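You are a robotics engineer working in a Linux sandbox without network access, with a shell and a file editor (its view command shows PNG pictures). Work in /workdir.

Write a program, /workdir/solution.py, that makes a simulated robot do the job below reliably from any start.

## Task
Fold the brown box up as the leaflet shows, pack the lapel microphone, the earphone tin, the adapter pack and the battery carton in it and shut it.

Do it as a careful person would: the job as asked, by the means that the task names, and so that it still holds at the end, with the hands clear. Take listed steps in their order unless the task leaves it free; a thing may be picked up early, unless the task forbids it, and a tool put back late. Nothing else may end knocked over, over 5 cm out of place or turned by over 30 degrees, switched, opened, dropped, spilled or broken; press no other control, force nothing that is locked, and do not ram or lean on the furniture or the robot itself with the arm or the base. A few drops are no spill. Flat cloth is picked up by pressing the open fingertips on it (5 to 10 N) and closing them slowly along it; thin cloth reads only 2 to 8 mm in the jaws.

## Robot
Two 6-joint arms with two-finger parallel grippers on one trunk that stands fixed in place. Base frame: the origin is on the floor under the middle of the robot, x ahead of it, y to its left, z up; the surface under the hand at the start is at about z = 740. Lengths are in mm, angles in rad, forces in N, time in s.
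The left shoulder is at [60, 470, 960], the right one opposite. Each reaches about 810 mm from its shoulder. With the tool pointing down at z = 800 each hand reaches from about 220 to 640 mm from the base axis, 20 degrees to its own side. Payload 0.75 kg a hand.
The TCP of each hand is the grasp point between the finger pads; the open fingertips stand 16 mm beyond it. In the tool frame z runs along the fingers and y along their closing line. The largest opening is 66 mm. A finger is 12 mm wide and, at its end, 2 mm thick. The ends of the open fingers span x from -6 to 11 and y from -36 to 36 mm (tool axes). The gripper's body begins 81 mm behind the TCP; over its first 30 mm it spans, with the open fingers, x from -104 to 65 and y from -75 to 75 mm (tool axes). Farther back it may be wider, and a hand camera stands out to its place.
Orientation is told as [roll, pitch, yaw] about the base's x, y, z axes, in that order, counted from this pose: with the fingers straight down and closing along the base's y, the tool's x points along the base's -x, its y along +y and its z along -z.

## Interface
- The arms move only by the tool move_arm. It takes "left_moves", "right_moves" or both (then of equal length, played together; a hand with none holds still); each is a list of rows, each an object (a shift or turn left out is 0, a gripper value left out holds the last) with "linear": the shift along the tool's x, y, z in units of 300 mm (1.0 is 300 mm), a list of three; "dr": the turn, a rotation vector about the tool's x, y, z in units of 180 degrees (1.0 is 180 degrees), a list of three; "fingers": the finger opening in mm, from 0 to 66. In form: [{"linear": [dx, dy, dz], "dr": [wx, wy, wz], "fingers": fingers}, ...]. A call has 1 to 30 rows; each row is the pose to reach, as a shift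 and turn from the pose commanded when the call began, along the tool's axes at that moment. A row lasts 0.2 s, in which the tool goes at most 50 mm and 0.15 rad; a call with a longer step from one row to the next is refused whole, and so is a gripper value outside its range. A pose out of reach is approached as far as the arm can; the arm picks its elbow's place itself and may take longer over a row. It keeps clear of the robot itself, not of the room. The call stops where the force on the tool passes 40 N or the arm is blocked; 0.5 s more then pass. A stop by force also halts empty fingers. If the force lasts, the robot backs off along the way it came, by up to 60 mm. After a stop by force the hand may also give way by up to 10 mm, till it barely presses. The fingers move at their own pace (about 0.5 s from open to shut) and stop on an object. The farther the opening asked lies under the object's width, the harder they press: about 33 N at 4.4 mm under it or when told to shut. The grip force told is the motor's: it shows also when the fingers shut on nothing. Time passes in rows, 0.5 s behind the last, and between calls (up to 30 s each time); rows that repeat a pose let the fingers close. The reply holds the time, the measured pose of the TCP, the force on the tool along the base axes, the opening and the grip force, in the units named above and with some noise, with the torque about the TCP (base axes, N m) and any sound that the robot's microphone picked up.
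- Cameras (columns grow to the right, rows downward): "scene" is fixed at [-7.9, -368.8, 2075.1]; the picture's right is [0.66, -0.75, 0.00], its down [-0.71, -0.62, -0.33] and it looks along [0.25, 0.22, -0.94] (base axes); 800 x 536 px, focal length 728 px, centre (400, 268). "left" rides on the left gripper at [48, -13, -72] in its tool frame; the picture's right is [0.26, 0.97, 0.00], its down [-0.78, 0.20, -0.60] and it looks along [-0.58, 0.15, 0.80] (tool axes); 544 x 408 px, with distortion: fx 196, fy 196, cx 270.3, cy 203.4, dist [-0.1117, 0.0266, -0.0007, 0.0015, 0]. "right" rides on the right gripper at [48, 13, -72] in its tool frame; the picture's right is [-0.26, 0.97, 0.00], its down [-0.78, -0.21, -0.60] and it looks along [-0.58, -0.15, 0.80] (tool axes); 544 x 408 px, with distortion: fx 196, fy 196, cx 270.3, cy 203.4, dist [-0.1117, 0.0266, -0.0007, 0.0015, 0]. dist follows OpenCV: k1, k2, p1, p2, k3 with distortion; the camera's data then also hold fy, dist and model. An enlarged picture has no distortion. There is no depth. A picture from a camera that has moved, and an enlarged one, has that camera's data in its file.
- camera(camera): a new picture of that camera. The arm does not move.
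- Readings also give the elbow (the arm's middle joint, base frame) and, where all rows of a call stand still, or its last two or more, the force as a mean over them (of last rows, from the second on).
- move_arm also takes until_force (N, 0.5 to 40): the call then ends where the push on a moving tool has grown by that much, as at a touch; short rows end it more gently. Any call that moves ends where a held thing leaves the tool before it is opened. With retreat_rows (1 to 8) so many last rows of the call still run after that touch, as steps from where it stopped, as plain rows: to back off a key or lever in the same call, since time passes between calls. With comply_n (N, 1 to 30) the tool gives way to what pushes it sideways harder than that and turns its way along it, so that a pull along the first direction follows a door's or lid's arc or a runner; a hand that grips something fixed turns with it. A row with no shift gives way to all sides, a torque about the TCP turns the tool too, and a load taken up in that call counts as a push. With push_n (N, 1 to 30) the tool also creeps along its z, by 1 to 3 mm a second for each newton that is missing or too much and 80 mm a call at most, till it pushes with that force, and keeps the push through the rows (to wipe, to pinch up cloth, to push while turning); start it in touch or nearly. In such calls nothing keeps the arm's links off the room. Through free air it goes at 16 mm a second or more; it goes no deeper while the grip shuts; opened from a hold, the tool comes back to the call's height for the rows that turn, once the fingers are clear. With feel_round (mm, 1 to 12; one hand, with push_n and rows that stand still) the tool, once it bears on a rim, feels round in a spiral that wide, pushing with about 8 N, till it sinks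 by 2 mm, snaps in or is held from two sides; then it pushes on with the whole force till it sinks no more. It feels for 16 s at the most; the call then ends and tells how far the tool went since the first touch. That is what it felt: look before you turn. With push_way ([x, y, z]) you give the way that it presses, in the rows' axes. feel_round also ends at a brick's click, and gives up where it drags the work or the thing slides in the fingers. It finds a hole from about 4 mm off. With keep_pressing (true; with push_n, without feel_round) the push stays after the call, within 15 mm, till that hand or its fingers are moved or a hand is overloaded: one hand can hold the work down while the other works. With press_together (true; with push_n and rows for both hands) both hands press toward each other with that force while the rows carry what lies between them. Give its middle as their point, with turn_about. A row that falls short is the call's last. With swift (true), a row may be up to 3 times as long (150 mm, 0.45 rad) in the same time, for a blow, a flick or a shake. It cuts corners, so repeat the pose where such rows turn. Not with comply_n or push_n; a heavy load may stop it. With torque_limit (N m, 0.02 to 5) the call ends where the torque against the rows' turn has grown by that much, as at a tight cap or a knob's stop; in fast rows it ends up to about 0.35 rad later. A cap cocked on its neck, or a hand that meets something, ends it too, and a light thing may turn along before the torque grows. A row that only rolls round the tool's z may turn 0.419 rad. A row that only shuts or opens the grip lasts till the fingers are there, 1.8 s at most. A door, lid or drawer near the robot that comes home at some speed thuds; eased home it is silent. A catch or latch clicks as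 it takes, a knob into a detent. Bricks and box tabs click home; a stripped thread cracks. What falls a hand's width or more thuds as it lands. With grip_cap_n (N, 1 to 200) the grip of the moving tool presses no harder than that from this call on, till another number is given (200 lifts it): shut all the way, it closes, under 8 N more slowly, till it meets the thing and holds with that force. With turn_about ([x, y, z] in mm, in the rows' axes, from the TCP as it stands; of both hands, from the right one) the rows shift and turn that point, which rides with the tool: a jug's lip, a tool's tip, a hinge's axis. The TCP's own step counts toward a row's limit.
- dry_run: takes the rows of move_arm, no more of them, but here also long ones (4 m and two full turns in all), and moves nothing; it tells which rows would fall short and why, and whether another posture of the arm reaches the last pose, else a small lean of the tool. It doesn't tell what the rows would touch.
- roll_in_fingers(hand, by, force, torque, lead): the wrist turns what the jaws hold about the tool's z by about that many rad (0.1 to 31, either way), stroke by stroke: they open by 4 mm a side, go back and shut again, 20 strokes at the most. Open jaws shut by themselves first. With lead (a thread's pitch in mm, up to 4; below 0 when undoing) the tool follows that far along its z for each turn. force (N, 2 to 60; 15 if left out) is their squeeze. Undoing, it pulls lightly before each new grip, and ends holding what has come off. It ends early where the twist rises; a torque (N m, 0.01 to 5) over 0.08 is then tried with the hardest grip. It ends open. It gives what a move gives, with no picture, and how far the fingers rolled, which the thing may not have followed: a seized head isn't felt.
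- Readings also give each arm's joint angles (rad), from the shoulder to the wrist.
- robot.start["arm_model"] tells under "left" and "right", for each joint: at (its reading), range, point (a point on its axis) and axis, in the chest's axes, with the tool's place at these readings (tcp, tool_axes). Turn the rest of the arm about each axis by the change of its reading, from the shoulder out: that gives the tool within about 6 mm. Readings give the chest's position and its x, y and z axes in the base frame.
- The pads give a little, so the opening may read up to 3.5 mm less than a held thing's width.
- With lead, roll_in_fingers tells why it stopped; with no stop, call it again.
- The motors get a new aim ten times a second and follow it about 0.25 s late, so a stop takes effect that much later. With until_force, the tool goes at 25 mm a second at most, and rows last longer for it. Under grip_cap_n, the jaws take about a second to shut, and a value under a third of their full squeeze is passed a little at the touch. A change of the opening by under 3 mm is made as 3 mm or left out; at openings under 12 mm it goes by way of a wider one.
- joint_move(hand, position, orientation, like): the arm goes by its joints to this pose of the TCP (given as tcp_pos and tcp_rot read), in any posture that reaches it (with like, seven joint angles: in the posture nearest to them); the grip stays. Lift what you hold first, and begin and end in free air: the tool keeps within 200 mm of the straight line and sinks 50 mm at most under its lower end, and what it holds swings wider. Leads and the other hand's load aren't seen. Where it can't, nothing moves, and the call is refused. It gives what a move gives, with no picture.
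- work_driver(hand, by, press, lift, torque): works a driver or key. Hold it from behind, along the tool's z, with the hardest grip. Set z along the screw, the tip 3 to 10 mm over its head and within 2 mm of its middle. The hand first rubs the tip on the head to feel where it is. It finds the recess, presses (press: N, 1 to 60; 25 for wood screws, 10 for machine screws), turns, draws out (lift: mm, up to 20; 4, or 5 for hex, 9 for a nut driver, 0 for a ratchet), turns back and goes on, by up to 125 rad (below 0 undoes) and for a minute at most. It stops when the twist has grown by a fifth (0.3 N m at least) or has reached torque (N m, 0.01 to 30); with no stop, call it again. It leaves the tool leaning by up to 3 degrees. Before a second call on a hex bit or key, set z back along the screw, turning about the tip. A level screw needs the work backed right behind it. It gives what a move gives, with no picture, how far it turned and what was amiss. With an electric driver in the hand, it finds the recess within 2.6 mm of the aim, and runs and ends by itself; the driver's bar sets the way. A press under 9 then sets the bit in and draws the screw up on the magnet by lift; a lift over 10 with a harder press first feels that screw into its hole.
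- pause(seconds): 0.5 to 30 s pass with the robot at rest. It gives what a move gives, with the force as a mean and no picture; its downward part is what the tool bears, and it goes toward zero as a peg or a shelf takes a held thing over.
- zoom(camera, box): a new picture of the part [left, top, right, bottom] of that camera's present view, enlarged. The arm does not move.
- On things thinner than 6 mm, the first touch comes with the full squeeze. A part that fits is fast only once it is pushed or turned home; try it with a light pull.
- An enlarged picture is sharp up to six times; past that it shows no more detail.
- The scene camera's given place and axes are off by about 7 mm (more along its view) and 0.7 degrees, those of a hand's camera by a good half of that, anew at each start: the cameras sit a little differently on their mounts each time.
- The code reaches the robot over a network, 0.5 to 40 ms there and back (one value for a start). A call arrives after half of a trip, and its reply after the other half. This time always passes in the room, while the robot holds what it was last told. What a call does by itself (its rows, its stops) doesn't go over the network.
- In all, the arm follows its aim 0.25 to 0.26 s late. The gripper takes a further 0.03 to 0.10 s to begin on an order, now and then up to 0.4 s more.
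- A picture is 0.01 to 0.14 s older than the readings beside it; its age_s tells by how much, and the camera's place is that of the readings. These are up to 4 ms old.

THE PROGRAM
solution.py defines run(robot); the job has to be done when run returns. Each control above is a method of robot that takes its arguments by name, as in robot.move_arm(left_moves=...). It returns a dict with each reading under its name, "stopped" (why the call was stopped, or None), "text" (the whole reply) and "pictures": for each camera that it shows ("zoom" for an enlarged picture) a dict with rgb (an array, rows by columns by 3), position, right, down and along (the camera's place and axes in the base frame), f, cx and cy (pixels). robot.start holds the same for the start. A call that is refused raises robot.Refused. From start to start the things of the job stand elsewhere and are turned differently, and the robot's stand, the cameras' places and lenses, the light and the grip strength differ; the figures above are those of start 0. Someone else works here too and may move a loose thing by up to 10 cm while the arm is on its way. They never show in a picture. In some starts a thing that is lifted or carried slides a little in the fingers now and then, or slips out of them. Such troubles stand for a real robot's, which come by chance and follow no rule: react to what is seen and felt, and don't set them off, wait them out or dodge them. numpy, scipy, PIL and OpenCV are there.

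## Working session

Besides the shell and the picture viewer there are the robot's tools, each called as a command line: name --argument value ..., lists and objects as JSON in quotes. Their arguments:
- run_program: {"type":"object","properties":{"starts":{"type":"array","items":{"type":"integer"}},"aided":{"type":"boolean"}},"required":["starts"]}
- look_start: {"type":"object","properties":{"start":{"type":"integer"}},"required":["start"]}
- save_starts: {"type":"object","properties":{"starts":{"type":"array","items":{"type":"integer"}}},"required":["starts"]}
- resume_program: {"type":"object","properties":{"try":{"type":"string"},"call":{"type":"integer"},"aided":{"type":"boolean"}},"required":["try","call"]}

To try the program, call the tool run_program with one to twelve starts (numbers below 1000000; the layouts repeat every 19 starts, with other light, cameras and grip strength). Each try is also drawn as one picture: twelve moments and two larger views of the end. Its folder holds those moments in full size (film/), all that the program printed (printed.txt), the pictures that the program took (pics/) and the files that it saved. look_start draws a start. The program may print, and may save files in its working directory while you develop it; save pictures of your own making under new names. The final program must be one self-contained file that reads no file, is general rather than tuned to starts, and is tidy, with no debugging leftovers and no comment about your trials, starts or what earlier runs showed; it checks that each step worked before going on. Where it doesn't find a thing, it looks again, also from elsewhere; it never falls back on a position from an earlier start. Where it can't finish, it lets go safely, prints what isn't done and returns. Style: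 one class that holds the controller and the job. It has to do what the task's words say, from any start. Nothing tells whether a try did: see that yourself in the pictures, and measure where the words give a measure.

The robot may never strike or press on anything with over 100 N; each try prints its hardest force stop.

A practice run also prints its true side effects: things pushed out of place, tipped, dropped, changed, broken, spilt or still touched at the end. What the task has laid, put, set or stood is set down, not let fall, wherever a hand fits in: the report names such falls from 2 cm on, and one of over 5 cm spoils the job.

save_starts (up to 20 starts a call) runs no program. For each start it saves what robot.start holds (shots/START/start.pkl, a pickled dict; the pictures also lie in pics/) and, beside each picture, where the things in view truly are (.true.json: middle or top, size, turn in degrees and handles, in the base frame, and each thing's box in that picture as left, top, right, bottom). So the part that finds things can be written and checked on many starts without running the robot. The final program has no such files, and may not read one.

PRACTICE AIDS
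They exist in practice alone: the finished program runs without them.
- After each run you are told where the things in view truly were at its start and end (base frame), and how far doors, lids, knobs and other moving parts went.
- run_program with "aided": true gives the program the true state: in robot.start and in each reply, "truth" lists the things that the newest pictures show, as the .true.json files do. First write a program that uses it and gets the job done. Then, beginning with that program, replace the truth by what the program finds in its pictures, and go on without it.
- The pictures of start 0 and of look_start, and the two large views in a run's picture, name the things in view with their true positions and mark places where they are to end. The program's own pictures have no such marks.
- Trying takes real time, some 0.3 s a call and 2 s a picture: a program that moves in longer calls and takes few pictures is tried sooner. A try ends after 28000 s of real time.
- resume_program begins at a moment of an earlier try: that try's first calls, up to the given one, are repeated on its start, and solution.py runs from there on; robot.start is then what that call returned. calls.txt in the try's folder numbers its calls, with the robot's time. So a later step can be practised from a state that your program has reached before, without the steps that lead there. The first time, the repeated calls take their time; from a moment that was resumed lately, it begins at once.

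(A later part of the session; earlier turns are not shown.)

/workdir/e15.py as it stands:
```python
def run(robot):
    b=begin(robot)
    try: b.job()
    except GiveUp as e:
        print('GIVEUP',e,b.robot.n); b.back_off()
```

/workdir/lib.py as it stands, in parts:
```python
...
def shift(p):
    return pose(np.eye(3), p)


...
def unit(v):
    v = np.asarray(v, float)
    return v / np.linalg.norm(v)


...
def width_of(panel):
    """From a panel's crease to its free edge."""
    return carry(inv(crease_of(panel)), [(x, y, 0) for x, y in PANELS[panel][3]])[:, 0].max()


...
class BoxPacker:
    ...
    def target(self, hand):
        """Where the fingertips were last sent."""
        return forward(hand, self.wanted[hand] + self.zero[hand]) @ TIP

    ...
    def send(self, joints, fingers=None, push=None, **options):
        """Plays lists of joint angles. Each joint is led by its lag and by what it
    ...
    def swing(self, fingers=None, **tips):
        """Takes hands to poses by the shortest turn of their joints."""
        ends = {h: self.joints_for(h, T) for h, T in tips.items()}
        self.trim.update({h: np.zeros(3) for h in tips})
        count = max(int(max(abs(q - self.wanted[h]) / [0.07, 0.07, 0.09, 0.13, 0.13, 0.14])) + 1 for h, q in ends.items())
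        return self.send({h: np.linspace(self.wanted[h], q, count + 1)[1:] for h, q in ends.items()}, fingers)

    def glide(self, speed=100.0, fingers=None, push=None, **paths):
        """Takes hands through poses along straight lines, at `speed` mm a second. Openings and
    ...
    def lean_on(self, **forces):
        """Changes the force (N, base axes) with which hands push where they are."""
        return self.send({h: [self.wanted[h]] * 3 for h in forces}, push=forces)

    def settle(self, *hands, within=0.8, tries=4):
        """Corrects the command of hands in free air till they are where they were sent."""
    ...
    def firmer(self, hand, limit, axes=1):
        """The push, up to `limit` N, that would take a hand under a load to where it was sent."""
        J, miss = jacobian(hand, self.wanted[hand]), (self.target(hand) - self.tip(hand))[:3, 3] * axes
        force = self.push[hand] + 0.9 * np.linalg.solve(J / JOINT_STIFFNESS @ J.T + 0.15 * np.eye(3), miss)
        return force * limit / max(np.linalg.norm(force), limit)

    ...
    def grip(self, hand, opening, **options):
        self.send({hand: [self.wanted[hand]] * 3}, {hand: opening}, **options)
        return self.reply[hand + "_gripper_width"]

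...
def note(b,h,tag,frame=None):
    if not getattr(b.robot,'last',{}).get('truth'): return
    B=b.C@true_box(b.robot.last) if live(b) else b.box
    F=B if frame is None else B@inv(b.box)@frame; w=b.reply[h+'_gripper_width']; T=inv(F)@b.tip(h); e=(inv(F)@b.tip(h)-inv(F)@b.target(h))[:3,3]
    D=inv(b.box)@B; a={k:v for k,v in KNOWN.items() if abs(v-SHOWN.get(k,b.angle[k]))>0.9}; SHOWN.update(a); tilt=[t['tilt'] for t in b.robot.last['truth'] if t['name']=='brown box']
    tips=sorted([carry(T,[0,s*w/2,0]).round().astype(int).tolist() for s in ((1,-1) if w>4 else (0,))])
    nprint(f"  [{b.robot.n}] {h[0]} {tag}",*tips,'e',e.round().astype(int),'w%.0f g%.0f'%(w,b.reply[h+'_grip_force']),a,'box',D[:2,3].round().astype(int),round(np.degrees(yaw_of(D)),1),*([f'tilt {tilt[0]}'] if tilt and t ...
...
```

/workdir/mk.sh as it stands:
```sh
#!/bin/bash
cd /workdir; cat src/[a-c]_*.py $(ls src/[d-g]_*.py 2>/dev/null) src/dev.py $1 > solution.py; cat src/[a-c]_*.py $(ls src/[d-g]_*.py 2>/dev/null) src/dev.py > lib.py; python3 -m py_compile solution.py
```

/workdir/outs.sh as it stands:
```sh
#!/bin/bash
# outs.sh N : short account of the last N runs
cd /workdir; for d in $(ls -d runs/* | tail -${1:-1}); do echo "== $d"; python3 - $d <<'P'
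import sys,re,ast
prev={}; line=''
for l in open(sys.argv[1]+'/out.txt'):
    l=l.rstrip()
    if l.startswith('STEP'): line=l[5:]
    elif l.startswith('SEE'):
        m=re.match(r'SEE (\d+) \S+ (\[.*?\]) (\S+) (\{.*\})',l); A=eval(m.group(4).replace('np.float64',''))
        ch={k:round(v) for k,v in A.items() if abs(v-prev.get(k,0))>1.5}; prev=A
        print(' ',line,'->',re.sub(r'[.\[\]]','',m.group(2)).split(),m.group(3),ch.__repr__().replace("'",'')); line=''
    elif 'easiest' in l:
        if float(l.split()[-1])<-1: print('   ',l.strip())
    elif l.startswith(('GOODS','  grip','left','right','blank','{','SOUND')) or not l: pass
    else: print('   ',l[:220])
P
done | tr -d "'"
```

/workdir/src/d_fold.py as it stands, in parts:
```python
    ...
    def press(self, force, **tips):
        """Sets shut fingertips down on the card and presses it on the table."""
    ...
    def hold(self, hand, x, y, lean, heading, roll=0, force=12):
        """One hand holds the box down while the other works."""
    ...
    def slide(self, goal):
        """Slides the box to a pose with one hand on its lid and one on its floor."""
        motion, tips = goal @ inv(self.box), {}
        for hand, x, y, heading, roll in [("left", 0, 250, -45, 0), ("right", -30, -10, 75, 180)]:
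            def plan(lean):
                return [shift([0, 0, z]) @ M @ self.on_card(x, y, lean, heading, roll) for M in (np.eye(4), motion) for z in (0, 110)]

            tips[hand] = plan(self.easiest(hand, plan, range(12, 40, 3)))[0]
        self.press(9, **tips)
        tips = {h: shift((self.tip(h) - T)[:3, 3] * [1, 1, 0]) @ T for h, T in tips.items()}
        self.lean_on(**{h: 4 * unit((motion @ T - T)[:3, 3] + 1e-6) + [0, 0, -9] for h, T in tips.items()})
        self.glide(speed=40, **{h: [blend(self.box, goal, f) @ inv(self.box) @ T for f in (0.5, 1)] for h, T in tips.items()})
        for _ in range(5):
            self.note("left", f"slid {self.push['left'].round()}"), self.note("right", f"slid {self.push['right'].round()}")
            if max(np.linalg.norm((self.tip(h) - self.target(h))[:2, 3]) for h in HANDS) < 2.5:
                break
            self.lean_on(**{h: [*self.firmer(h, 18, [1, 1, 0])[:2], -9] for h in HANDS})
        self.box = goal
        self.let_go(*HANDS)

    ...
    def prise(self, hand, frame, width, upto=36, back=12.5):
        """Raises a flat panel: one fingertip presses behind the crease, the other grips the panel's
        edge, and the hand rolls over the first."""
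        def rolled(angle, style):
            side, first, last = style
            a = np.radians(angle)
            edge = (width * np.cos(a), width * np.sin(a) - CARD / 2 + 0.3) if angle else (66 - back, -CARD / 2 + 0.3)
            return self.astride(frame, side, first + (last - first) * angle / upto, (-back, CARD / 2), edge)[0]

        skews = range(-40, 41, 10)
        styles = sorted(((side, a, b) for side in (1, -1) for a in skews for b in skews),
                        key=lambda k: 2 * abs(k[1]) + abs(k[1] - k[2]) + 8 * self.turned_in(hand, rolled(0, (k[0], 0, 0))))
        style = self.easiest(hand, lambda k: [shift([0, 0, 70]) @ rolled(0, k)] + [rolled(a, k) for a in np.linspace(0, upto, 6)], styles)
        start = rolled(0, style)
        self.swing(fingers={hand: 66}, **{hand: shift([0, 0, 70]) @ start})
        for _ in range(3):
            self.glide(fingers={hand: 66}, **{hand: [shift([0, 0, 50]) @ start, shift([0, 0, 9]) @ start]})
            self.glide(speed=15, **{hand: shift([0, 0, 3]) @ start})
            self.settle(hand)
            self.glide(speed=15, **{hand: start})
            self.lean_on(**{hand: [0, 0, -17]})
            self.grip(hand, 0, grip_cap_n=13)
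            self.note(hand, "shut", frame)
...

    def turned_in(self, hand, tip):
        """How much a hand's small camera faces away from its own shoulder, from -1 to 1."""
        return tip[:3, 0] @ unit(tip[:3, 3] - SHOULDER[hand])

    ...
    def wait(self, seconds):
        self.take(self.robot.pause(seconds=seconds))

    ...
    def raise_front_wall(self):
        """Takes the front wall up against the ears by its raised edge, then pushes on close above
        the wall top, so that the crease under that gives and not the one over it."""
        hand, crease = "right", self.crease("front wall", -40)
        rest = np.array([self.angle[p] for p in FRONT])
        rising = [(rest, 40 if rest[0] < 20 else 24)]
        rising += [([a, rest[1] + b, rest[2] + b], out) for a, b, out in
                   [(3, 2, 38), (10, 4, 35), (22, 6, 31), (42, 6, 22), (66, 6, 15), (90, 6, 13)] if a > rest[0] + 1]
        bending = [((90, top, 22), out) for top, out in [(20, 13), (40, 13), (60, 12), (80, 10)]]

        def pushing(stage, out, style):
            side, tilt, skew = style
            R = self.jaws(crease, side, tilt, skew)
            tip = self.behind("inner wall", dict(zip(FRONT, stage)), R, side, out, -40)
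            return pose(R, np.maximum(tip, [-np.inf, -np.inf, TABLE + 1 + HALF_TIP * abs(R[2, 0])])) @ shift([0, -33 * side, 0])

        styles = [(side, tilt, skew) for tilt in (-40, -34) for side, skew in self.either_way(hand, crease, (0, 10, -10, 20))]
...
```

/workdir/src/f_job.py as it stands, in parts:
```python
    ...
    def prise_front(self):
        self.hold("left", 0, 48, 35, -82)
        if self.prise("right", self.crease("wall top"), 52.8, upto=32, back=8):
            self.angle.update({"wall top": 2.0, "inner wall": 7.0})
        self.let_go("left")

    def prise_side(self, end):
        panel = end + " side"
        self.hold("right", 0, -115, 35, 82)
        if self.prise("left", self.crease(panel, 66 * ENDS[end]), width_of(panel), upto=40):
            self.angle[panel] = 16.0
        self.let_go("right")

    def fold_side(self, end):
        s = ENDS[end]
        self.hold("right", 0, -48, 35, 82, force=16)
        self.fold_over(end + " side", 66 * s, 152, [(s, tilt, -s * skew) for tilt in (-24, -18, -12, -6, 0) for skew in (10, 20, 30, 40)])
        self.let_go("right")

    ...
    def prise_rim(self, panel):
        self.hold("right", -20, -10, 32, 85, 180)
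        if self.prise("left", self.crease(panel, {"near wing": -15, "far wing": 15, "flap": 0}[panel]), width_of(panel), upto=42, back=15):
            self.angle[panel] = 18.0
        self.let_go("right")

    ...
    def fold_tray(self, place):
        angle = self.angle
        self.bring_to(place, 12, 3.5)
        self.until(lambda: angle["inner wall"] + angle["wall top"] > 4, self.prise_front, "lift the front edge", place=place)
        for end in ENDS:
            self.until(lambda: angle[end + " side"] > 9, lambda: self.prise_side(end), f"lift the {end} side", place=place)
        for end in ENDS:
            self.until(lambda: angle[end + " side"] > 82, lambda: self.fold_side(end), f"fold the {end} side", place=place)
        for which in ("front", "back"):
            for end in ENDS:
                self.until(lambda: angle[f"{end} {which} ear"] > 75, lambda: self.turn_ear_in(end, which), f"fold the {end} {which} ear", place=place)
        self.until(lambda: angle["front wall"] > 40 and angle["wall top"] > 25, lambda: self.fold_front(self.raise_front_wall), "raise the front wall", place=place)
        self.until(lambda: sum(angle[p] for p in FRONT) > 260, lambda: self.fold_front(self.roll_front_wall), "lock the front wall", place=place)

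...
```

```bash
cd /workdir; python3 - <<'E'
def sub(f,a,b):
    s=open(f).read(); assert s.count(a)==1,(f,a,s.count(a)); open(f,'w').write(s.replace(a,b))
f='src/d_fold.py'
s=open(f).read(); i=s.index("        start = rolled(0, style)\n"); j=s.index("    def turned_in")
s=s[:i]+'''        start, eased = rolled(0, style), False
        self.swing(fingers={hand: 66}, **{hand: shift([0, 0, 70]) @ start})
        for _ in range(4):
            self.glide(fingers={hand: 66}, **{hand: shift([0, 0, 9]) @ start})
            self.glide(speed=15, **{hand: shift([0, 0, 3]) @ start})
            self.settle(hand)
            self.glide(speed=15, **{hand: start})
            self.lean_on(**{hand: [0, 0, -12]})
            self.grip(hand, 0, grip_cap_n=12 if eased else 14)
            self.lean_on(**{hand: [0, 0, -16] - (2 if eased else 5) * frame[:3, 0]})
            self.note(hand, f"shut {self.reply[hand + '_wrist_force']}", frame)
            push = self.push[hand] - [0, 0, np.clip(30 - self.reply[hand + "_wrist_force"][2], 0, 6)]
            poses = [rolled(a, style) for a in np.arange(upto if eased else 15, 0, -4)[::-1]]
            self.glide(speed=40, push={hand: [push] * len(poses)}, **{hand: poses})
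            self.note(hand, f"rolled {self.reply[hand + '_wrist_force']}", frame)
            self.wait(7)
            opening = self.reply[hand + "_gripper_width"]
            self.send({hand: [self.wanted[hand]] * 2}, {hand: min(opening + 7, 66)}, {hand: [[0, 0, -5], [0, 0, 0]]}, grip_cap_n=200)
            self.note(hand, "open", frame)
            held = opening > 0.7 * width
            self.glide(**{hand: shift([0, 0, 12 if held and not eased else 80]) @ self.target(hand)})
            if held and eased:
                return True
            eased = held
            if not held:
                self.check_box()
        return False

'''+s[j:]
open(f,'w').write(s)
sub(f,'''        """Raises a flat panel: one fingertip presses behind the crease, the other grips the panel's
        edge, and the hand rolls over the first."""''','''        """Raises a flat panel: one fingertip presses behind the crease, the other grips the panel's
        edge, and the hand rolls over the first. A short roll eases the edge off the table; the
        next then has a lower and safer hold."""''')
sub(f,"self.press(9, **tips)","self.press(6, **tips)")
sub(f,"4 * unit((motion @ T - T)[:3, 3] + 1e-6) + [0, 0, -9]","3 * unit((motion @ T - T)[:3, 3] + 1e-6) + [0, 0, -6]")
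sub(f,"[*self.firmer(h, 18, [1, 1, 0])[:2], -9]","[*self.firmer(h, 14, [1, 1, 0])[:2], -6]")
sub(f,"(42, 6, 22), (66, 6, 15), (90, 6, 13)]","(42, 6, 24), (66, 6, 20), (90, 6, 18)]")
sub(f,"[(20, 13), (40, 13), (60, 12), (80, 10)]","[(20, 18), (40, 17), (60, 15), (80, 12)]")
f='src/f_job.py'
sub(f,"66 * s, 152,","66 * s, 160,")
sub(f,'angle[end + " side"] > 82,','angle[end + " side"] > 89,')
sub(f,"width_of(panel), upto=40)","width_of(panel), upto=36)")
sub(f,"upto=42, back=15","upto=38, back=15")
sub(f,"upto=32, back=8","upto=30, back=8")
E
./mk.sh e15.py;  python3 mockall.py 430 630 90 -55 0 side raise
```

```text
prise near side  {}
prise far side  {}
fold near side  {}
fold far side  {}
raise front  {}
```

run_program --starts '[1,2,4,6]' --aided true

```text
start 1: the program ran to its end; ended at 343 s after 189 calls; force stops 6, the hardest at 44 N; side effects: none; picture: runs/052_start1/film.png
truly, at the start (base frame, mm): brown box middle [440.0, 44.0, 741.0], turned -10.0 degrees; lapel microphone middle [540.0, -281.0, 754.0], turned -82.0 degrees; brown box inside top [440.0, 45.0, 743.0], turned -10.0 degrees; earphone tin middle [459.0, -288.0, 754.0], turned -85.0 degrees; adapter pack middle [385.0, -295.0, 754.0], turned -88.0 degrees; battery carton middle [318.0, -302.0, 753.0], turned -81.0 degrees; goods tray middle [432.0, -291.0, 745.0], turned -85.0 degrees; brown box left side middle [320.0, 64.0, 741.0], turned to 0.0 degrees (shut 90.0, open 0.0); brown box left front ear middle [301.0, -52.0, 741.0], turned to -0.0 degrees (shut 90.0, open 0.0); brown box front wall middle [420.0, -71.0, 741.0], turned to -0.0 degrees (shut 90.0, open 0.0); brown box left back ear middle [340.0, 178.0, 741.0], turned to 0.0 degrees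 (shut 90.0, open 0.0); brown box wall top middle [416.0, -98.0, 741.0], turned to -0.0 degrees (shut 90.0, open 0.0); brown box inner wall middle [411.0, -125.0, 741.0], turned to 0.0 degrees (shut 90.0, open 0.0); brown box back wall middle [460.0, 158.0, 741.0], turned to -0.0 degrees (shut 90.0, open 0.0); brown box right front ear middle [539.0, -93.0, 741.0], turned to -0.0 degrees (shut 90.0, open 0.0); brown box right side middle [559.0, 23.0, 741.0], turned to 0.0 degrees (shut 90.0, open 0.0)
truly, at the end (base frame, mm): brown box middle [439.0, 96.0, 741.0], turned -2.0 degrees; lapel microphone middle [540.0, -281.0, 754.0], turned -82.0 degrees; brown box inside top [439.0, 98.0, 743.0], turned -2.0 degrees; earphone tin middle [459.0, -288.0, 754.0], turned -85.0 degrees; adapter pack middle [385.0, -295.0, 754.0], turned -88.0 degrees; battery carton middle [318.0, -302.0, 753.0], turned -81.0 degrees; brown box lid flap middle [450.0, 430.0, 742.0], turned to 0.2 degrees (shut 90.0, open 0.0); brown box left lid wing middle [335.0, 330.0, 742.0], turned to 0.2 degrees (shut 90.0, open 0.0); brown box lid middle [446.0, 324.0, 741.0], turned to 0.0 degrees (shut 90.0, open 0.0); goods tray middle [432.0, -291.0, 745.0], turned -85.0 degrees; brown box left back ear middle [322.0, 216.0, 742.0], turned to 0.1 degrees (shut 90.0, open 0.0); brown box right lid wing middle [557.0, 323.0, 742.0], turned to 0.1 degrees (shut 90.0, open 0.0); brown box back wall middle [443.0, 213.0, 741.0], turned to -0.0 degrees (shut 90.0, open 0.0)
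truly, parts that move: brown box left side turns from 90 (shut) to 0 (open) degrees: 0 at the start, 0 to 0.2 on the way, 0.2 at the end; brown box left front ear turns from 90 (shut) to 0 (open) degrees: -0 at the start, -0 to -0 on the way, 0 at the end; brown box front wall turns from 90 (shut) to 0 (open) degrees: -0 at the start, -0.2 to 0.1 on the way, 0 at the end; brown box left back ear turns from 90 (shut) to 0 (open) degrees: 0 at the start, 0 to 0.1 on the way, 0.1 at the end; brown box wall top turns from 90 (shut) to 0 (open) degrees: -0 at the start, -0 to 8.3 on the way, 1 at the end; brown box inner wall turns from 90 (shut) to 0 (open) degrees: 0 at the start, -0.3 to 8.2 on the way, 0.8 at the end; brown box back wall turns from 90 (shut) to 0 (open) degrees: -0 at the start, -0 to 0.1 on the way, -0 at the end; brown box right front ear turns from 90 (shut) to 0 (open) degrees: -0 at the start, -0 to -0 on the way, 0 at the end

start 2: the program ran to its end; ended at 1645 s after 936 calls; force stops 2, the hardest at 46 N; side effects: none; picture: runs/052_start2/film.png
truly, at the start (base frame, mm): brown box middle [436.0, 49.0, 741.0], turned 1.0 degrees; lapel microphone middle [528.0, -280.0, 754.0], turned -84.0 degrees; brown box inside top [436.0, 51.0, 743.0], turned 1.0 degrees; earphone tin middle [447.0, -283.0, 754.0], turned -87.0 degrees; adapter pack middle [372.0, -287.0, 754.0], turned -90.0 degrees; battery carton middle [305.0, -290.0, 753.0], turned -83.0 degrees; goods tray middle [420.0, -285.0, 745.0], turned -87.0 degrees; brown box left side middle [314.0, 47.0, 741.0], turned to 0.0 degrees (shut 90.0, open 0.0); brown box left back ear middle [312.0, 163.0, 741.0], turned to 0.0 degrees (shut 90.0, open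 0.0); brown box left front ear middle [317.0, -71.0, 741.0], turned to -0.0 degrees (shut 90.0, open 0.0); brown box inner wall middle [439.0, -122.0, 741.0], turned to 0.0 degrees (shut 90.0, open 0.0); brown box back wall middle [433.0, 166.0, 741.0], turned to -0.0 degrees (shut 90.0, open 0.0); brown box front wall middle [438.0, -67.0, 741.0], turned to -0.0 degrees (shut 90.0, open 0.0); brown box wall top middle [439.0, -95.0, 741.0], turned to -0.0 degrees (shut 90.0, open 0.0); brown box left lid wing middle [320.0, 278.0, 741.0], turned to 0.0 degrees (shut 90.0, open 0.0); brown box lid middle [431.0, 277.0, 741.0], turned to 0.0 degrees (shut 90.0, open 0.0)
truly, at the end (base frame, mm): brown box middle [433.0, -49.0, 741.0], turned 2.0 degrees; brown box inside top [433.0, -47.0, 743.0], turned 2.0 degrees; goods tray middle [420.0, -285.0, 745.0], turned -87.0 degrees
truly, parts that move: brown box left side turns from 90 (shut) to 0 (open) degrees: 0 at the start, 0 to 159 on the way, 90 at the end; brown box left back ear turns from 90 (shut) to 0 (open) degrees: 0 at the start, -72 to 145.6 on the way, 89.4 at the end; brown box left front ear turns from 90 (shut) to 0 (open) degrees: -0 at the start, -72 to 145.7 on the way, 89.6 at the end; brown box inner wall turns from 90 (shut) to 0 (open) degrees: 0 at the start, -0.2 to 109.2 on the way, 98.3 at the end; brown box back wall turns from 90 (shut) to 0 (open) degrees: -0 at the start, -0.5 to 90.5 on the way, 87.6 at the end; brown box front wall turns from 90 (shut) to 0 (open) degrees: -0 at the start, -0.3 to 90.9 on the way, 89.5 at the end; brown box wall top turns from 90 (shut) to 0 (open) degrees: -0 at the start, -1.1 to 97.8 on the way, 80.8 at the end; brown box left lid wing turns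 from 90 (shut) to 0 (open) degrees: 0 at the start, 0 to 152.4 on the way, 89.2 at the end

start 4: the program ran to its end; ended at 1740 s after 973 calls; force stops 7, the hardest at 47 N; side effects: none; picture: runs/052_start4/film.png
truly, at the start (base frame, mm): brown box middle [445.0, 37.0, 741.0], turned -2.0 degrees; lapel microphone middle [551.0, -291.0, 754.0], turned -91.0 degrees; brown box inside top [445.0, 38.0, 743.0], turned -2.0 degrees; earphone tin middle [470.0, -286.0, 754.0], turned -94.0 degrees; adapter pack middle [396.0, -281.0, 754.0], turned -97.0 degrees; battery carton middle [329.0, -276.0, 753.0], turned -90.0 degrees; goods tray middle [444.0, -284.0, 745.0], turned -94.0 degrees; brown box left side middle [324.0, 40.0, 741.0], turned to 0.0 degrees (shut 90.0, open 0.0); brown box left front ear middle [321.0, -77.0, 741.0], turned to -0.0 degrees (shut 90.0, open 0.0); brown box left back ear middle [328.0, 156.0, 741.0], turned to 0.0 degrees (shut 90.0, open 0.0); brown box inner wall middle [440.0, -135.0, 741.0], turned to 0.0 degrees (shut 90.0, open 0.0); brown box front wall middle [442.0, -80.0, 741.0], turned to -0.0 degrees (shut 90.0, open 0.0); brown box back wall middle [449.0, 153.0, 741.0], turned to -0.0 degrees (shut 90.0, open 0.0); brown box wall top middle [441.0, -107.0, 741.0], turned to -0.0 degrees (shut 90.0, open 0.0); brown box right side middle [566.0, 33.0, 741.0], turned to 0.0 degrees (shut 90.0, open 0.0); brown box left lid wing middle [341.0, 271.0, 741.0], turned to 0.0 degrees (shut 90.0, open 0.0)
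truly, at the end (base frame, mm): brown box middle [432.0, -44.0, 741.0], turned 5.0 degrees; brown box inside top [432.0, -43.0, 743.0], turned 5.0 degrees; goods tray middle [444.0, -284.0, 745.0], turned -94.0 degrees
truly, parts that move: brown box left side turns from 90 (shut) to 0 (open) degrees: 0 at the start, 0 to 159.9 on the way, 90 at the end; brown box left front ear turns from 90 (shut) to 0 (open) degrees: -0 at the start, -74.7 to 145.1 on the way, 89.6 at the end; brown box left back ear turns from 90 (shut) to 0 (open) degrees: 0 at the start, -74.6 to 146.2 on the way, 89.4 at the end; brown box inner wall turns from 90 (shut) to 0 (open) degrees: 0 at the start, -0.1 to 109.6 on the way, 98.4 at the end; brown box front wall turns from 90 (shut) to 0 (open) degrees: -0 at the start, -0.3 to 90.7 on the way, 89.5 at the end; brown box back wall turns from 90 (shut) to 0 (open) degrees: -0 at the start, -0.1 to 90.5 on the way, 87.6 at the end; brown box wall top turns from 90 (shut) to 0 (open) degrees: -0 at the start, -0.7 to 97.8 on the way, 80.7 at the end; brown box right side turns from 90 (shut) to 0 (open) degrees: 0 at the start, 0 to 159.6 on the way, 90 at the end

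start 6: the program ran to its end; ended at 328 s after 182 calls; force stops 6, the hardest at 44 N; side effects: none; picture: runs/052_start6/film.png
truly, at the start (base frame, mm): brown box middle [469.0, -11.0, 741.0], turned -10.0 degrees; lapel microphone middle [556.0, -283.0, 754.0], turned -93.0 degrees; brown box inside top [469.0, -9.0, 743.0], turned -10.0 degrees; earphone tin middle [476.0, -273.0, 754.0], turned -96.0 degrees; adapter pack middle [401.0, -265.0, 754.0], turned -99.0 degrees; battery carton middle [335.0, -257.0, 753.0], turned -92.0 degrees; goods tray middle [449.0, -270.0, 745.0], turned -96.0 degrees; brown box inner wall middle [438.0, -180.0, 741.0], turned to 0.0 degrees (shut 90.0, open 0.0); brown box wall top middle [443.0, -153.0, 741.0], turned to -0.0 degrees (shut 90.0, open 0.0); brown box left front ear middle [329.0, -105.0, 741.0], turned to -0.0 degrees (shut 90.0, open 0.0); brown box left side middle [349.0, 11.0, 741.0], turned to 0.0 degrees (shut 90.0, open 0.0); brown box front wall middle [448.0, -125.0, 741.0], turned to -0.0 degrees (shut 90.0, open 0.0); brown box left back ear middle [370.0, 124.0, 741.0], turned to 0.0 degrees (shut 90.0, open 0.0); brown box right front ear middle [567.0, -148.0, 741.0], turned to -0.0 degrees (shut 90.0, open 0.0); brown box back wall middle [489.0, 104.0, 741.0], turned to -0.0 degrees (shut 90.0, open 0.0); brown box left lid wing middle [400.0, 236.0, 741.0], turned to 0.0 degrees (shut 90.0, open 0.0)
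truly, at the end (base frame, mm): brown box middle [442.0, 96.0, 741.0], turned -1.0 degrees; lapel microphone middle [556.0, -283.0, 754.0], turned -93.0 degrees; brown box inside top [442.0, 98.0, 743.0], turned -1.0 degrees; earphone tin middle [476.0, -273.0, 754.0], turned -96.0 degrees; adapter pack middle [401.0, -265.0, 754.0], turned -99.0 degrees; battery carton middle [335.0, -257.0, 753.0], turned -92.0 degrees; brown box lid flap middle [450.0, 430.0, 742.0], turned to 0.1 degrees (shut 90.0, open 0.0); brown box left lid wing middle [337.0, 330.0, 742.0], turned to 0.3 degrees (shut 90.0, open 0.0); brown box lid middle [448.0, 323.0, 741.0], turned to -0.0 degrees (shut 90.0, open 0.0); goods tray middle [449.0, -270.0, 745.0], turned -96.0 degrees; brown box left back ear middle [324.0, 215.0, 742.0], turned to 0.1 degrees (shut 90.0, open 0.0); brown box right lid wing middle [559.0, 324.0, 742.0], turned to 0.2 degrees (shut 90.0, open 0.0); brown box back wall middle [445.0, 213.0, 741.0], turned to -0.0 degrees (shut 90.0, open 0.0)
truly, parts that move: brown box inner wall turns from 90 (shut) to 0 (open) degrees: 0 at the start, -0.5 to 14.7 on the way, -0.5 at the end; brown box wall top turns from 90 (shut) to 0 (open) degrees: -0 at the start, -0 to 14.1 on the way, 0.8 at the end; brown box left front ear turns from 90 (shut) to 0 (open) degrees: -0 at the start, -0 to -0 on the way, -0 at the end; brown box left side turns from 90 (shut) to 0 (open) degrees: 0 at the start, 0 to 0.2 on the way, 0.2 at the end; brown box front wall turns from 90 (shut) to 0 (open) degrees: -0 at the start, -0.3 to -0 on the way, -0 at the end; brown box left back ear turns from 90 (shut) to 0 (open) degrees: 0 at the start, 0 to 0.1 on the way, 0.1 at the end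; brown box right front ear turns from 90 (shut) to 0 (open) degrees: -0 at the start, -0 to -0 on the way, -0 at the end; brown box back wall turns from 90 (shut) to 0 (open) degrees: -0 at the start, -0 to 0.1 on the way, -0 at the end
```

```bash
cd /workdir; ./outs.sh 4 | cut -c1-210 | grep -v "cal rms"
```

```text
== runs/052_start1
   -> [443, 46] -9.3 {}
    edge 250.0 foot (np.float64(661.1305864767003), np.float64(-0.19999999999999998)) x 430
  slide the box 35 -> [434, 87] -3.7 {}
  slide the box 53 -> [434, 91] -2.8 {}
    STOP 83 stopped in row 2 (right hand): the force on the tool passed its limit at 44 N (the readings are from after the stop); the commanded pose is now the measured one (left, [31, 39, 102, 62, 32, -106], [
    STOP 95 stopped in row 5 (right hand): the force on the tool passed its limit at 40 N (the readings are from after the stop); the commanded pose is now the measured one (left, [31, 39, 102, 60, 31, -104], [
  lift the front edge 66 -> [437, 94] -2.1 {}
    STOP 122 stopped in row 4 (right hand): the force on the tool passed its limit at 40 N (the readings are from after the stop); the commanded pose is now the measured one (left, [31, 38, 102, 61, 31, -104], 
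    STOP 136 stopped in row 10 (right hand): the force on the tool passed its limit at 40 N (the readings are from after the stop); the commanded pose is now the measured one (left, [31, 38, 102, 60, 31, -104],
  lift the front edge 104 -> [439, 96] -1.9 {}
    STOP 163 stopped in row 3 (right hand): the force on the tool passed its limit at 40 N (the readings are from after the stop); the commanded pose is now the measured one (left, [30, 38, 102, 60, 31, -104], 
    STOP 177 stopped in row 5 (right hand): the force on the tool passed its limit at 40 N (the readings are from after the stop); the commanded pose is now the measured one (left, [30, 38, 102, 61, 31, -105], 
  lift the front edge 146 -> [441, 99] -1.4 {}
    GIVEUP lift the front edge 186
== runs/052_start2
   -> [434, 50] 1.4 {}
    edge 246.0 foot (np.float64(637.9976741500425), np.float64(-0.04999999999999999)) x 430
  slide the box 34 -> [436, 85] 1.6 {}
    STOP 70 stopped in row 4 (right hand): the force on the tool passed its limit at 40 N (the readings are from after the stop); the commanded pose is now the measured one (left, [32, 38, 104, 65, 27, -103], [
  lift the front edge 53 -> [438, 85] 1.9 {inner wall: 5}
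  lift the near side 90 -> [438, 86] 2.1 {near side: 14}
  lift the far side 125 -> [433, 86] 5.7 {far side: 2}
  lift the far side 193 -> [427, 85] 8.9 {far side: 15}
  slide the box 233 -> [437, 90] 4.4 {}
  slide the box 251 -> [434, 90] 3.4 {}
  fold the near side 264 -> [438, 91] 1.7 {near side: 94, near front ear: -41, near back ear: -41}
  fold the far side 298 -> [436, 92] 3.1 {far side: 94, far front ear: -39, far back ear: -36}
  fold the near front ear 331 -> [438, 93] 3.4 {near side: 91, near front ear: 85}
  fold the far front ear 355 -> [438, 92] 3.3 {far side: 90, far front ear: 89}
  fold the near back ear 378 -> [439, 92] 3.3 {near back ear: 86}
  fold the far back ear 402 -> [440, 93] 3.2 {far back ear: 88}
  raise the front wall 425 -> [442, 94] 3.3 {front wall: 51, wall top: 56, inner wall: 7, near front ear: 87}
  lock the front wall 460 -> [443, 95] 3.3 {front wall: 90, wall top: 80, inner wall: 99, near front ear: 90}
  slide the box 494 -> [435, -35] -0.1 {}
  slide the box 507 -> [430, -53] -0.4 {}
    STOP 540 stopped in row 2 (left hand): the force on the tool passed its limit at 46 N (the readings are from after the stop); the commanded pose is now the measured one (left, [44, 31, 107, 9, 48, -51], [-2
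  lift the near wing 524 -> [430, -52] 0.2 {near wing: 18}
  lift the far wing 561 -> [430, -48] 3.7 {far wing: 11}
  lift the flap 629 -> [430, -48] 3.7 {flap: 17}
  fold the far wing 669 -> [431, -47] 4.3 {far wing: 95}
  fold the near wing 700 -> [430, -47] 2.6 {near wing: 90}
  fold the flap 732 -> [430, -47] 2.6 {flap: 61}
  lift the lid 757 -> [431, -46] 2.3 {back wall: 18}
  raise the back wall 785 -> [431, -46] 2.3 {back wall: 38}
   -> [431, -46] 2.3 {}
  shut the lid 888 -> [432, -48] 2.3 {back wall: 88, lid: 95, flap: 85, near back ear: 89}
== runs/052_start4
   -> [450, 30] -2.1 {}
    edge 252.0 foot (np.float64(675.6212180437781), np.float64(-0.19999999999999998)) x 430
  slide the box 35 -> [440, 89] 0.2 {}
    STOP 70 stopped in row 5 (right hand): the force on the tool passed its limit at 40 N (the readings are from after the stop); the commanded pose is now the measured one (left, [33, 39, 102, 56, 32, -105], [
    STOP 84 stopped in row 6 (right hand): the force on the tool passed its limit at 40 N (the readings are from after the stop); the commanded pose is now the measured one (left, [33, 39, 102, 56, 31, -105], [
  lift the front edge 53 -> [443, 91] 0.7 {}
    STOP 109 stopped in row 3 (right hand): the force on the tool passed its limit at 40 N (the readings are from after the stop); the commanded pose is now the measured one (left, [32, 39, 102, 55, 31, -104], 
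  lift the front edge 93 -> [446, 92] 1.1 {inner wall: 3}
    STOP 145 stopped in row 8 (right hand): the force on the tool passed its limit at 40 N (the readings are from after the stop); the commanded pose is now the measured one (left, [32, 39, 102, 55, 32, -104], 
    STOP 159 stopped in row 4 (right hand): the force on the tool passed its limit at 40 N (the readings are from after the stop); the commanded pose is now the measured one (left, [32, 39, 102, 55, 31, -103], 
  lift the front edge 130 -> [451, 95] 1.6 {inner wall: 4}
  lift the near side 168 -> [451, 96] 1.7 {near side: 16}
  lift the far side 207 -> [445, 96] 5.3 {far side: 9}
  lift the far side 245 -> [438, 95] 9.5 {far side: 20}
  slide the box 281 -> [438, 89] 3.2 {}
  fold the near side 297 -> [439, 90] 1.8 {near side: 95, near front ear: -42, near back ear: -42}
  fold the far side 330 -> [438, 91] 3.5 {far side: 95, far front ear: -42, far back ear: -38}
  fold the near front ear 363 -> [440, 91] 3.8 {near side: 91, near front ear: 86}
  fold the far front ear 385 -> [439, 89] 2.7 {far front ear: -1}
  fold the far front ear 409 -> [441, 88] 2.7 {far side: 91, far front ear: 87}
  fold the near back ear 433 -> [443, 89] 2.7 {near back ear: 87}
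  fold the far back ear 457 -> [443, 90] 2.7 {far back ear: 88}
  raise the front wall 481 -> [443, 83] 2.4 {front wall: 51, wall top: 47}
  lock the front wall 510 -> [447, 84] 2.8 {front wall: 90, wall top: 80, inner wall: 99, near front ear: 90, far front ear: 90}
  slide the box 543 -> [436, -41] 0.5 {}
  slide the box 560 -> [431, -57] 0.3 {}
    STOP 608 stopped in row 1 (left hand): the force on the tool passed its limit at 44 N (the readings are from after the stop); the commanded pose is now the measured one (left, [41, 40, 92, 10, 72, -60], [-2
  lift the near wing 578 -> [431, -56] 0.8 {near wing: 19}
  lift the far wing 615 -> [433, -54] 4.4 {far wing: 20}
    STOP 696 stopped in row 2 (left hand): the force on the tool passed its limit at 47 N (the readings are from after the stop); the commanded pose is now the measured one (left, [34, 33, 104, -15, 51, 42], [-
  lift the flap 680 -> [433, -54] 4.3 {flap: 18}
  fold the far wing 715 -> [436, -52] 5.4 {far wing: 102}
  fold the near wing 743 -> [436, -51] 4.4 {near wing: 91}
  fold the flap 775 -> [436, -50] 4.4 {flap: 61}
  lift the lid 799 -> [437, -49] 4.7 {back wall: 18, near wing: 88}
  raise the back wall 826 -> [437, -49] 4.7 {back wall: 38}
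   -> [438, -48] 4.7 {}
  shut the lid 926 -> [436, -50] 4.7 {back wall: 88, lid: 94, flap: 86, near back ear: 89, far back ear: 89}
== runs/052_start6
   -> [464, -11] -10.5 {}
    edge 240.0 foot (np.float64(675.6947060712446), np.float64(0.040000000000000036)) x 430
  slide the box 33 -> [434, 87] -3.7 {}
  slide the box 51 -> [432, 91] -2.0 {}
    STOP 82 stopped in row 1 (right hand): the force on the tool passed its limit at 44 N (the readings are from after the stop); the commanded pose is now the measured one (left, [31, 39, 102, 63, 31, -105], [
    STOP 94 stopped in row 5 (right hand): the force on the tool passed its limit at 40 N (the readings are from after the stop); the commanded pose is now the measured one (left, [31, 39, 102, 62, 31, -104], [
  lift the front edge 64 -> [433, 93] -1.7 {}
    STOP 117 stopped in row 3 (right hand): the force on the tool passed its limit at 40 N (the readings are from after the stop); the commanded pose is now the measured one (left, [30, 39, 102, 62, 31, -104], 
    STOP 129 stopped in row 5 (right hand): the force on the tool passed its limit at 40 N (the readings are from after the stop); the commanded pose is now the measured one (left, [30, 38, 102, 62, 31, -104], 
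  lift the front edge 103 -> [435, 96] -1.9 {}
    STOP 155 stopped in row 5 (right hand): the force on the tool passed its limit at 40 N (the readings are from after the stop); the commanded pose is now the measured one (left, [30, 39, 102, 62, 31, -104], 
  lift the front edge 138 -> [437, 97] -1.9 {}
    GIVEUP lift the front edge 179
```

```bash
cd /workdir; for r in 052_start1:66:104 052_start6:64:103 052_start4:53:281 052_start4:578:715 052_start2:524:669; do IFS=: read a b c <<< $r; echo == $a; awk -v a=$b -v b=$c '{ if (match($0,/^  \[[0-9]+\]/)) n=substr($0,4,RLENGTH-4)+0; else if ($1=="SEE") n=$2+0; if (n>=a && n<=b) print }' runs/$a/notes.txt | grep -v "^SEE\|slid\|open\|easiest right (3" | sed 's/stopped in row.*measured one//; s/  */ /g; s/, /,/g; s/\[ /[/g; s/{} //; s/'"'"'//g' | cut -c1-200; done
```

```text
== 052_start1
STEP lift the front edge 66
 easiest left (35,np.int64(-82)) 17.3
 easiest right (-1,0,20) 0.6
 [80] r shut [6.9,1.6,20.3] [-5,0,1] [53,0,-1] e [-1 0 0] w58 g12 box [0 0] -0.0
 [81] r rolled [-13.2,-19.5,29.8] [-6,0,3] [51,0,13] e [1 -6 0] w57 g11 {wall top: 8.0,inner wall: 8.0} box [0 0] 0.0
STOP 83 (left,[31,39,102,62,32,-106],[-2.2,1.0,2.6],[2.0,40.0,7.0]) (right,[51,55,59,-13,73,59],[4.8,5.4,-0.9],[1.0,-164.0,11.0])
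 [94] r shut [-0.3,-2.5,26.8] [-2,0,1] [53,-1,-1] e [0 1 0] w54 g10 box [1 1] 0.2
STOP 95 (left,[31,39,102,60,31,-104],[-2.2,1.8,3.7],[3.0,41.0,6.0]) (right,[47,53,63,-3,67,54],[5.1,5.3,3.4],[2.0,-166.0,5.0])
 [95] r rolled [5.1,5.3,3.4] [0,1,2] [53,-1,5] e [0 0 0] w53 g5 {wall top: 4.1,inner wall: 4.0} box [1 1] 0.3
STEP lift the front edge 104
 easiest left (35,np.int64(-82)) 17.1
 easiest right (1,0,20) 0.2
== 052_start6
STEP lift the front edge 64
 easiest left (35,np.int64(-82)) 16.5
 easiest right (-1,0,20) 1.1
 [79] r shut [-1.0,-5.6,20.9] [-4,1,1] [53,0,-2] e [-1 1 -1] w57 g13 box [0 0] -0.0
 [80] r rolled [-9.2,-13.6,32.4] [-5,1,2] [50,1,12] e [1 -5 -1] w56 g13 {wall top: 7.7,inner wall: 8.0} box [0 0] -0.0
STOP 82 (left,[31,39,102,63,31,-105],[-2.4,2.8,3.2],[-0.0,40.0,5.0]) (right,[54,55,59,-18,68,62],[4.6,5.5,0.1],[1.0,-165.0,10.0])
 [93] r shut [2.3,-0.3,25.8] [-1,-1,1] [52,-2,-2] e [1 -1 -1] w53 g11 box [0 0] 0.0
STOP 94 (left,[31,39,102,62,31,-104],[-2.2,2.6,3.1],[0.0,41.0,5.0]) (right,[50,52,65,-7,61,55],[5.1,5.1,6.0],[1.0,-168.0,4.0])
 [94] r rolled [5.1,5.1,6.0] [-3,0,1] [59,0,3] e [0 0 0] w62 g0 {inner wall: 1.0} box [1 1] 0.1
STEP lift the front edge 103
 easiest left (35,np.int64(-82)) 16.4
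 easiest right (-1,0,20) 0.4
== 052_start4
STEP lift the front edge 53
 easiest left (35,np.int64(-82)) 15.3
 easiest right (-1,0,20) 0.3
 [69] r shut [7.3,3.9,18.4] [-7,-1,0] [53,-2,-2] e [-2 -1 -1] w60 g14 box [0 0] 0.1
STOP 70 (left,[33,39,102,56,32,-105],[-1.1,1.4,1.5],[2.0,43.0,7.0]) (right,[48,55,59,-3,66,47],[8.1,7.6,3.6],[-0.0,-163.0,5.0])
 [70] r rolled [8.1,7.6,3.6] [-6,-1,1] [53,-1,5] e [0 0 0] w59 g0 {wall top: 1.4} box [1 0] 0.1
 [83] r shut [-1.0,-2.5,23.0] [1,-3,1] [53,-4,-2] e [1 -1 -1] w52 g11 box [1 1] 0.2
STOP 84 (left,[33,39,102,56,31,-105],[-0.8,1.1,3.0],[3.0,43.0,7.0]) (right,[48,54,60,-4,66,48],[6.5,7.0,5.4],[1.0,-168.0,5.0])
 [84] r rolled [6.5,7.0,5.4] [-1,-2,1] [60,-2,6] e [0 0 0] w61 g0 box [2 2] 0.3
STEP lift the front edge 93
 easiest left (35,np.int64(-82)) 15.3
 easiest right (-1,0,30) 4.2
 [108] r shut [-10.7,-14.7,26.8] [2,0,1] [53,-1,-2] e [4 0 -1] w51 g12 {wall top: 0.0} box [1 -1] -0.1
STOP 109 (left,[32,39,102,55,31,-104],[-0.9,1.3,3.6],[1.0,42.0,7.0]) (right,[44,53,62,4,62,42],[6.2,6.2,-0.9],[2.0,-171.0,2.0])
 [109] r rolled [6.2,6.2,-0.9] [3,-1,1] [58,-2,0] e [0 0 0] w55 g0 box [3 0] 0.3
 [120] r shut [-7.3,-8.1,20.2] [-2,-2,1] [53,-3,-2] e [0 1 -1] w55 g10 box [3 0] 0.3
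 [121] r rolled [-8.0,-13.9,30.4] [-3,-2,4] [46,-2,25] e [3 -4 -2] w53 g12 {wall top: 14.6,inner wall: 15.5} box [3 0] 0.3
STEP lift the front edge 130
 easiest left (35,np.int64(-82)) 15.3
 easiest right (-1,0,30) 3.7
 [144] r shut [-1.8,-6.6,20.1] [-4,0,1] [53,-1,-2] e [1 0 -1] w57 g14 {wall top: 0.2} box [1 -1] -0.1
STOP 145 (left,[32,39,102,55,32,-104],[-2.5,1.5,5.0],[2.0,44.0,7.0]) (right,[51,55,60,-15,65,54],[1.5,1.9,-1.8],[2.0,-166.0,10.0])
 [145] r rolled [1.5,1.9,-1.8] [-3,-1,3] [55,-1,13] e [0 0 0] w59 g0 {inner wall: 3.8} box [2 0] 0.3
 [158] r shut [-8.6,-9.8,24.0] [7,-3,0] [53,-4,-2] e [3 1 -1] w46 g11 box [3 2] 0.4
STOP 159 (left,[32,39,102,55,31,-103],[-1.3,1.4,3.6],[3.0,44.0,7.0]) (right,[46,54,61,-1,63,44],[5.0,5.3,-0.6],[3.0,-169.0,3.0])
 [159] r rolled [5.0,5.3,-0.6] [5,-2,2] [56,-3,2] e [0 0 0] w52 g2 box [4 2] 0.5
STEP lift the near side 168
 easiest left (-1,0,0) 18.8
 [183] l shut [-5.0,0.2,25.0] [-8,0,1] [48,-1,-2] e [0 -1 -1] w56 g14 box [0 1] 0.3
 [184] l rolled [-13.7,7.6,26.1] [-8,0,1] [47,-1,10] e [3 -1 -1] w55 g12 {near side: 13.8} box [0 1] 0.3
 [197] l shut [-3.2,2.8,21.4] [-10,2,1] [48,2,-2] e [-1 2 -1] w58 g10 box [0 1] 0.2
 [198] l rolled [-10.8,5.9,28.8] [-11,3,2] [39,2,27] e [1 2 0] w56 g12 {near side: 35.2} box [0 1] 0.2
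STEP lift the far side 207
 easiest left (1,-20,-20) 0.8
 [222] l shut [-4.0,3.3,23.0] [-10,-5,4] [50,-4,2] e [0 1 1] w60 g13 box [1 0] -0.1
 [223] l rolled [18.1,-6.6,17.2] [-10,-4,4] [48,-4,14] e [1 2 1] w59 g15 {far side: 14.7} box [0 0] 0.5
 [235] l shut [7.9,-1.9,24.5] [-5,-9,4] [50,-9,2] e [2 -2 1] w55 g11 box [0 1] 0.7
 [236] l rolled [13.1,-4.3,11.4] [1,-7,5] [42,-8,26] e [2 4 -1] w46 g8 {far side: 29.8} box [-4 1] 2.9
STEP lift the far side 245
 easiest left (1,-10,-10) 4.1
 [257] l shut [2.0,2.5,23.6] [-11,-5,3] [49,-5,0] e [0 0 0] w60 g12 box [1 0] -0.2
 [258] l rolled [16.0,-6.5,15.8] [-11,-5,3] [47,-5,13] e [1 1 0] w58 g11 {far side: 23.9} box [0 0] 0.3
 [271] l shut [-3.0,3.0,24.2] [-3,-10,3] [48,-12,0] e [-2 -1 0] w52 g11 box [-2 -1] 2.3
 [272] l rolled [11.6,-5.4,12.1] [1,-9,4] [41,-11,24] e [-1 2 -1] w45 g11 {far side: 42.4} box [-5 -1] 3.5
 easiest left 12 4.6
 easiest right 27 1.7
== 052_start4
STEP lift the near wing 578
 easiest left (-1,0,0) 21.7
 [594] l shut [-7.3,3.4,14.9] [-14,3,1] [40,2,-2] e [-3 3 0] w53 g12 box [0 0] 0.4
 [595] l rolled [-13.6,6.6,25.2] [-13,3,1] [39,2,9] e [2 3 0] w53 g15 {near wing: 14.9} box [0 0] 0.4
 [605] l shut [2.3,-3.2,20.6] [-13,-1,1] [40,-1,-2] e [-1 -1 -1] w53 g11 box [-1 1] 0.6
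 [606] l rolled [-10.6,8.3,28.4] [-13,0,2] [32,-1,23] e [4 0 0] w50 g10 {near wing: 39.7} box [-1 1] 0.6
STOP 608 (left,[41,40,92,10,72,-60],[-2.2,2.6,5.4],[-107.0,242.0,16.0]) (right,[40,42,95,54,29,90],[-4.0,-4.6,4.0],[-19.0,-3.0,5.0])
STEP lift the far wing 615
 easiest left (1,0,0) 5.5
 [630] l shut [4.0,1.8,23.7] [-11,-3,1] [42,-3,-1] e [-1 -3 0] w53 g12 box [0 0] -0.2
 [631] l rolled [15.6,-6.6,14.4] [-12,-3,2] [40,-3,9] e [-1 -1 0] w52 g12 {far wing: 14.3} box [1 0] 0.7
 [644] l shut [-3.7,4.0,27.1] [-8,-2,2] [41,-3,-1] e [-4 -1 0] w50 g12 box [1 0] 0.8
 [645] l rolled [-1.7,0.4,10.0] [-2,-3,2] e [-15 1 -11] w0 g0 {far wing: 11.7} box [1 1] 1.4
 [656] l shut [-12.6,10.1,26.8] [-7,-4,2] [41,-5,-1] e [-3 -2 0] w48 g12 box [2 1] 0.9
 [657] l rolled [16.1,-6.4,11.9] [0,-4,2] [40,-5,8] e [0 1 -1] w40 g9 {far wing: 23.9} box [2 1] 2.3
 [670] l shut [-13.3,9.1,25.5] [-3,-5,1] [40,-7,-1] e [-3 -2 0] w44 g12 box [3 1] 1.6
 [671] l rolled [14.3,-7.0,12.3] [1,-6,3] [35,-7,19] e [-1 1 -2] w37 g12 {far wing: 41.5} box [2 2] 3.1
STEP lift the flap 680
 easiest left (1,0,0) 22.4
 [693] l shut [-4.5,6.2,22.5] [-10,0,2] [41,0,-1] e [-2 0 0] w52 g13 box [0 0] 0.0
 [694] l rolled [-12.1,13.4,30.2] [-10,0,1] [40,0,8] e [2 0 -1] w51 g11 {flap: 14.1} box [0 0] 0.0
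STOP 696 (left,[34,33,104,-15,51,42],[-0.1,0.0,5.7],[0.0,332.0,7.0]) (right,[40,43,93,51,32,89],[-5.3,-4.1,4.3],[-19.0,-4.0,5.0])
 [705] l shut [4.3,-1.7,21.5] [-12,0,2] [41,1,-1] e [-3 0 0] w53 g11 box [0 0] -0.1
 [706] l rolled [-4.7,6.8,24.3] [-12,0,2] [34,1,23] e [2 0 0] w50 g11 {flap: 37.2} box [0 0] -0.1
STEP fold the far wing 715
 easiest left (1,-24,-30) 1.4
== 052_start2
STEP lift the near wing 524
 easiest left (-1,0,0) 20.7
 [537] l shut [-8.9,5.2,25.2] [-9,0,1] [41,-1,-1] e [0 0 0] w49 g12 box [0 1] 0.6
 [538] l rolled [-16.5,10.2,29.7] [-9,0,1] [39,-1,8] e [5 0 -1] w49 g12 {near wing: 13.9} box [0 1] 0.5
STOP 540 (left,[44,31,107,9,48,-51],[-2.5,1.3,5.9],[-111.0,242.0,6.0]) (right,[39,41,96,55,28,93],[-3.8,-3.9,5.1],[-19.0,-4.0,5.0])
 [551] l shut [-0.6,-2.3,25.7] [-14,0,1] [40,-1,-1] e [-1 0 0] w54 g10 box [0 1] 0.9
 [552] l rolled [-11.4,6.6,27.1] [-15,0,2] [32,-1,24] e [4 0 0] w51 g10 {near wing: 38.5} box [0 1] 0.9
STEP lift the far wing 561
 easiest left (1,0,0) 5.6
 [576] l shut [-0.6,4.3,24.5] [-14,0,-1] [40,-1,-4] e [-4 0 -2] w54 g12 box [0 0] -0.1
 [577] l rolled [15.3,-6.1,15.2] [-14,-1,0] [39,-1,7] e [-2 1 -2] w54 g12 {far wing: 14.5} box [1 1] 0.7
 [590] l shut [-6.5,3.3,23.8] [-11,-2,-1] [41,-3,-4] e [-4 -1 -2] w52 g9 box [1 1] 0.6
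 [591] l rolled [-1.5,-0.5,17.4] [-11,-3,0] [7,-3,8] e [-14 1 -8] w20 g0 box [1 1] 1.1
 [605] l shut [3.1,-0.3,25.1] [-12,-2,-1] [40,-2,-3] e [-4 0 -2] w53 g12 box [2 1] 0.4
 [606] l rolled [14.7,-5.5,14.2] [-12,-2,0] [40,-3,7] e [-3 2 -2] w52 g12 {far wing: 14.3} box [2 2] 1.5
 [619] l shut [-0.4,0.8,17.8] [-3,-5,-1] [41,-6,-3] e [-2 -1 -2] w44 g10 box [2 2] 1.3
 [620] l rolled [6.1,-1.9,9.1] [1,-5,1] [36,-6,17] e [-4 5 -4] w38 g10 {far wing: 28.1} box [1 4] 3.5
STEP lift the flap 629
 easiest left (1,0,0) 23.0
 [645] l shut [0.8,4.7,20.1] [-9,3,0] [41,2,-2] e [-2 3 -2] w50 g12 box [0 0] 0.1
 [646] l rolled [-9.3,11.2,24.9] [-9,3,0] [39,2,7] e [2 3 -2] w49 g12 {flap: 14.1} box [0 0] 0.1
 [659] l shut [2.0,-1.3,22.5] [-12,1,0] [41,1,-3] e [-3 1 -2] w53 g9 box [1 0] 0.0
 [660] l rolled [-7.7,8.0,27.8] [-12,1,0] [33,1,21] e [2 1 -2] w50 g10 {flap: 36.8} box [1 0] 0.0
STEP fold the far wing 669
 easiest left (1,-24,-30) 0.5
```

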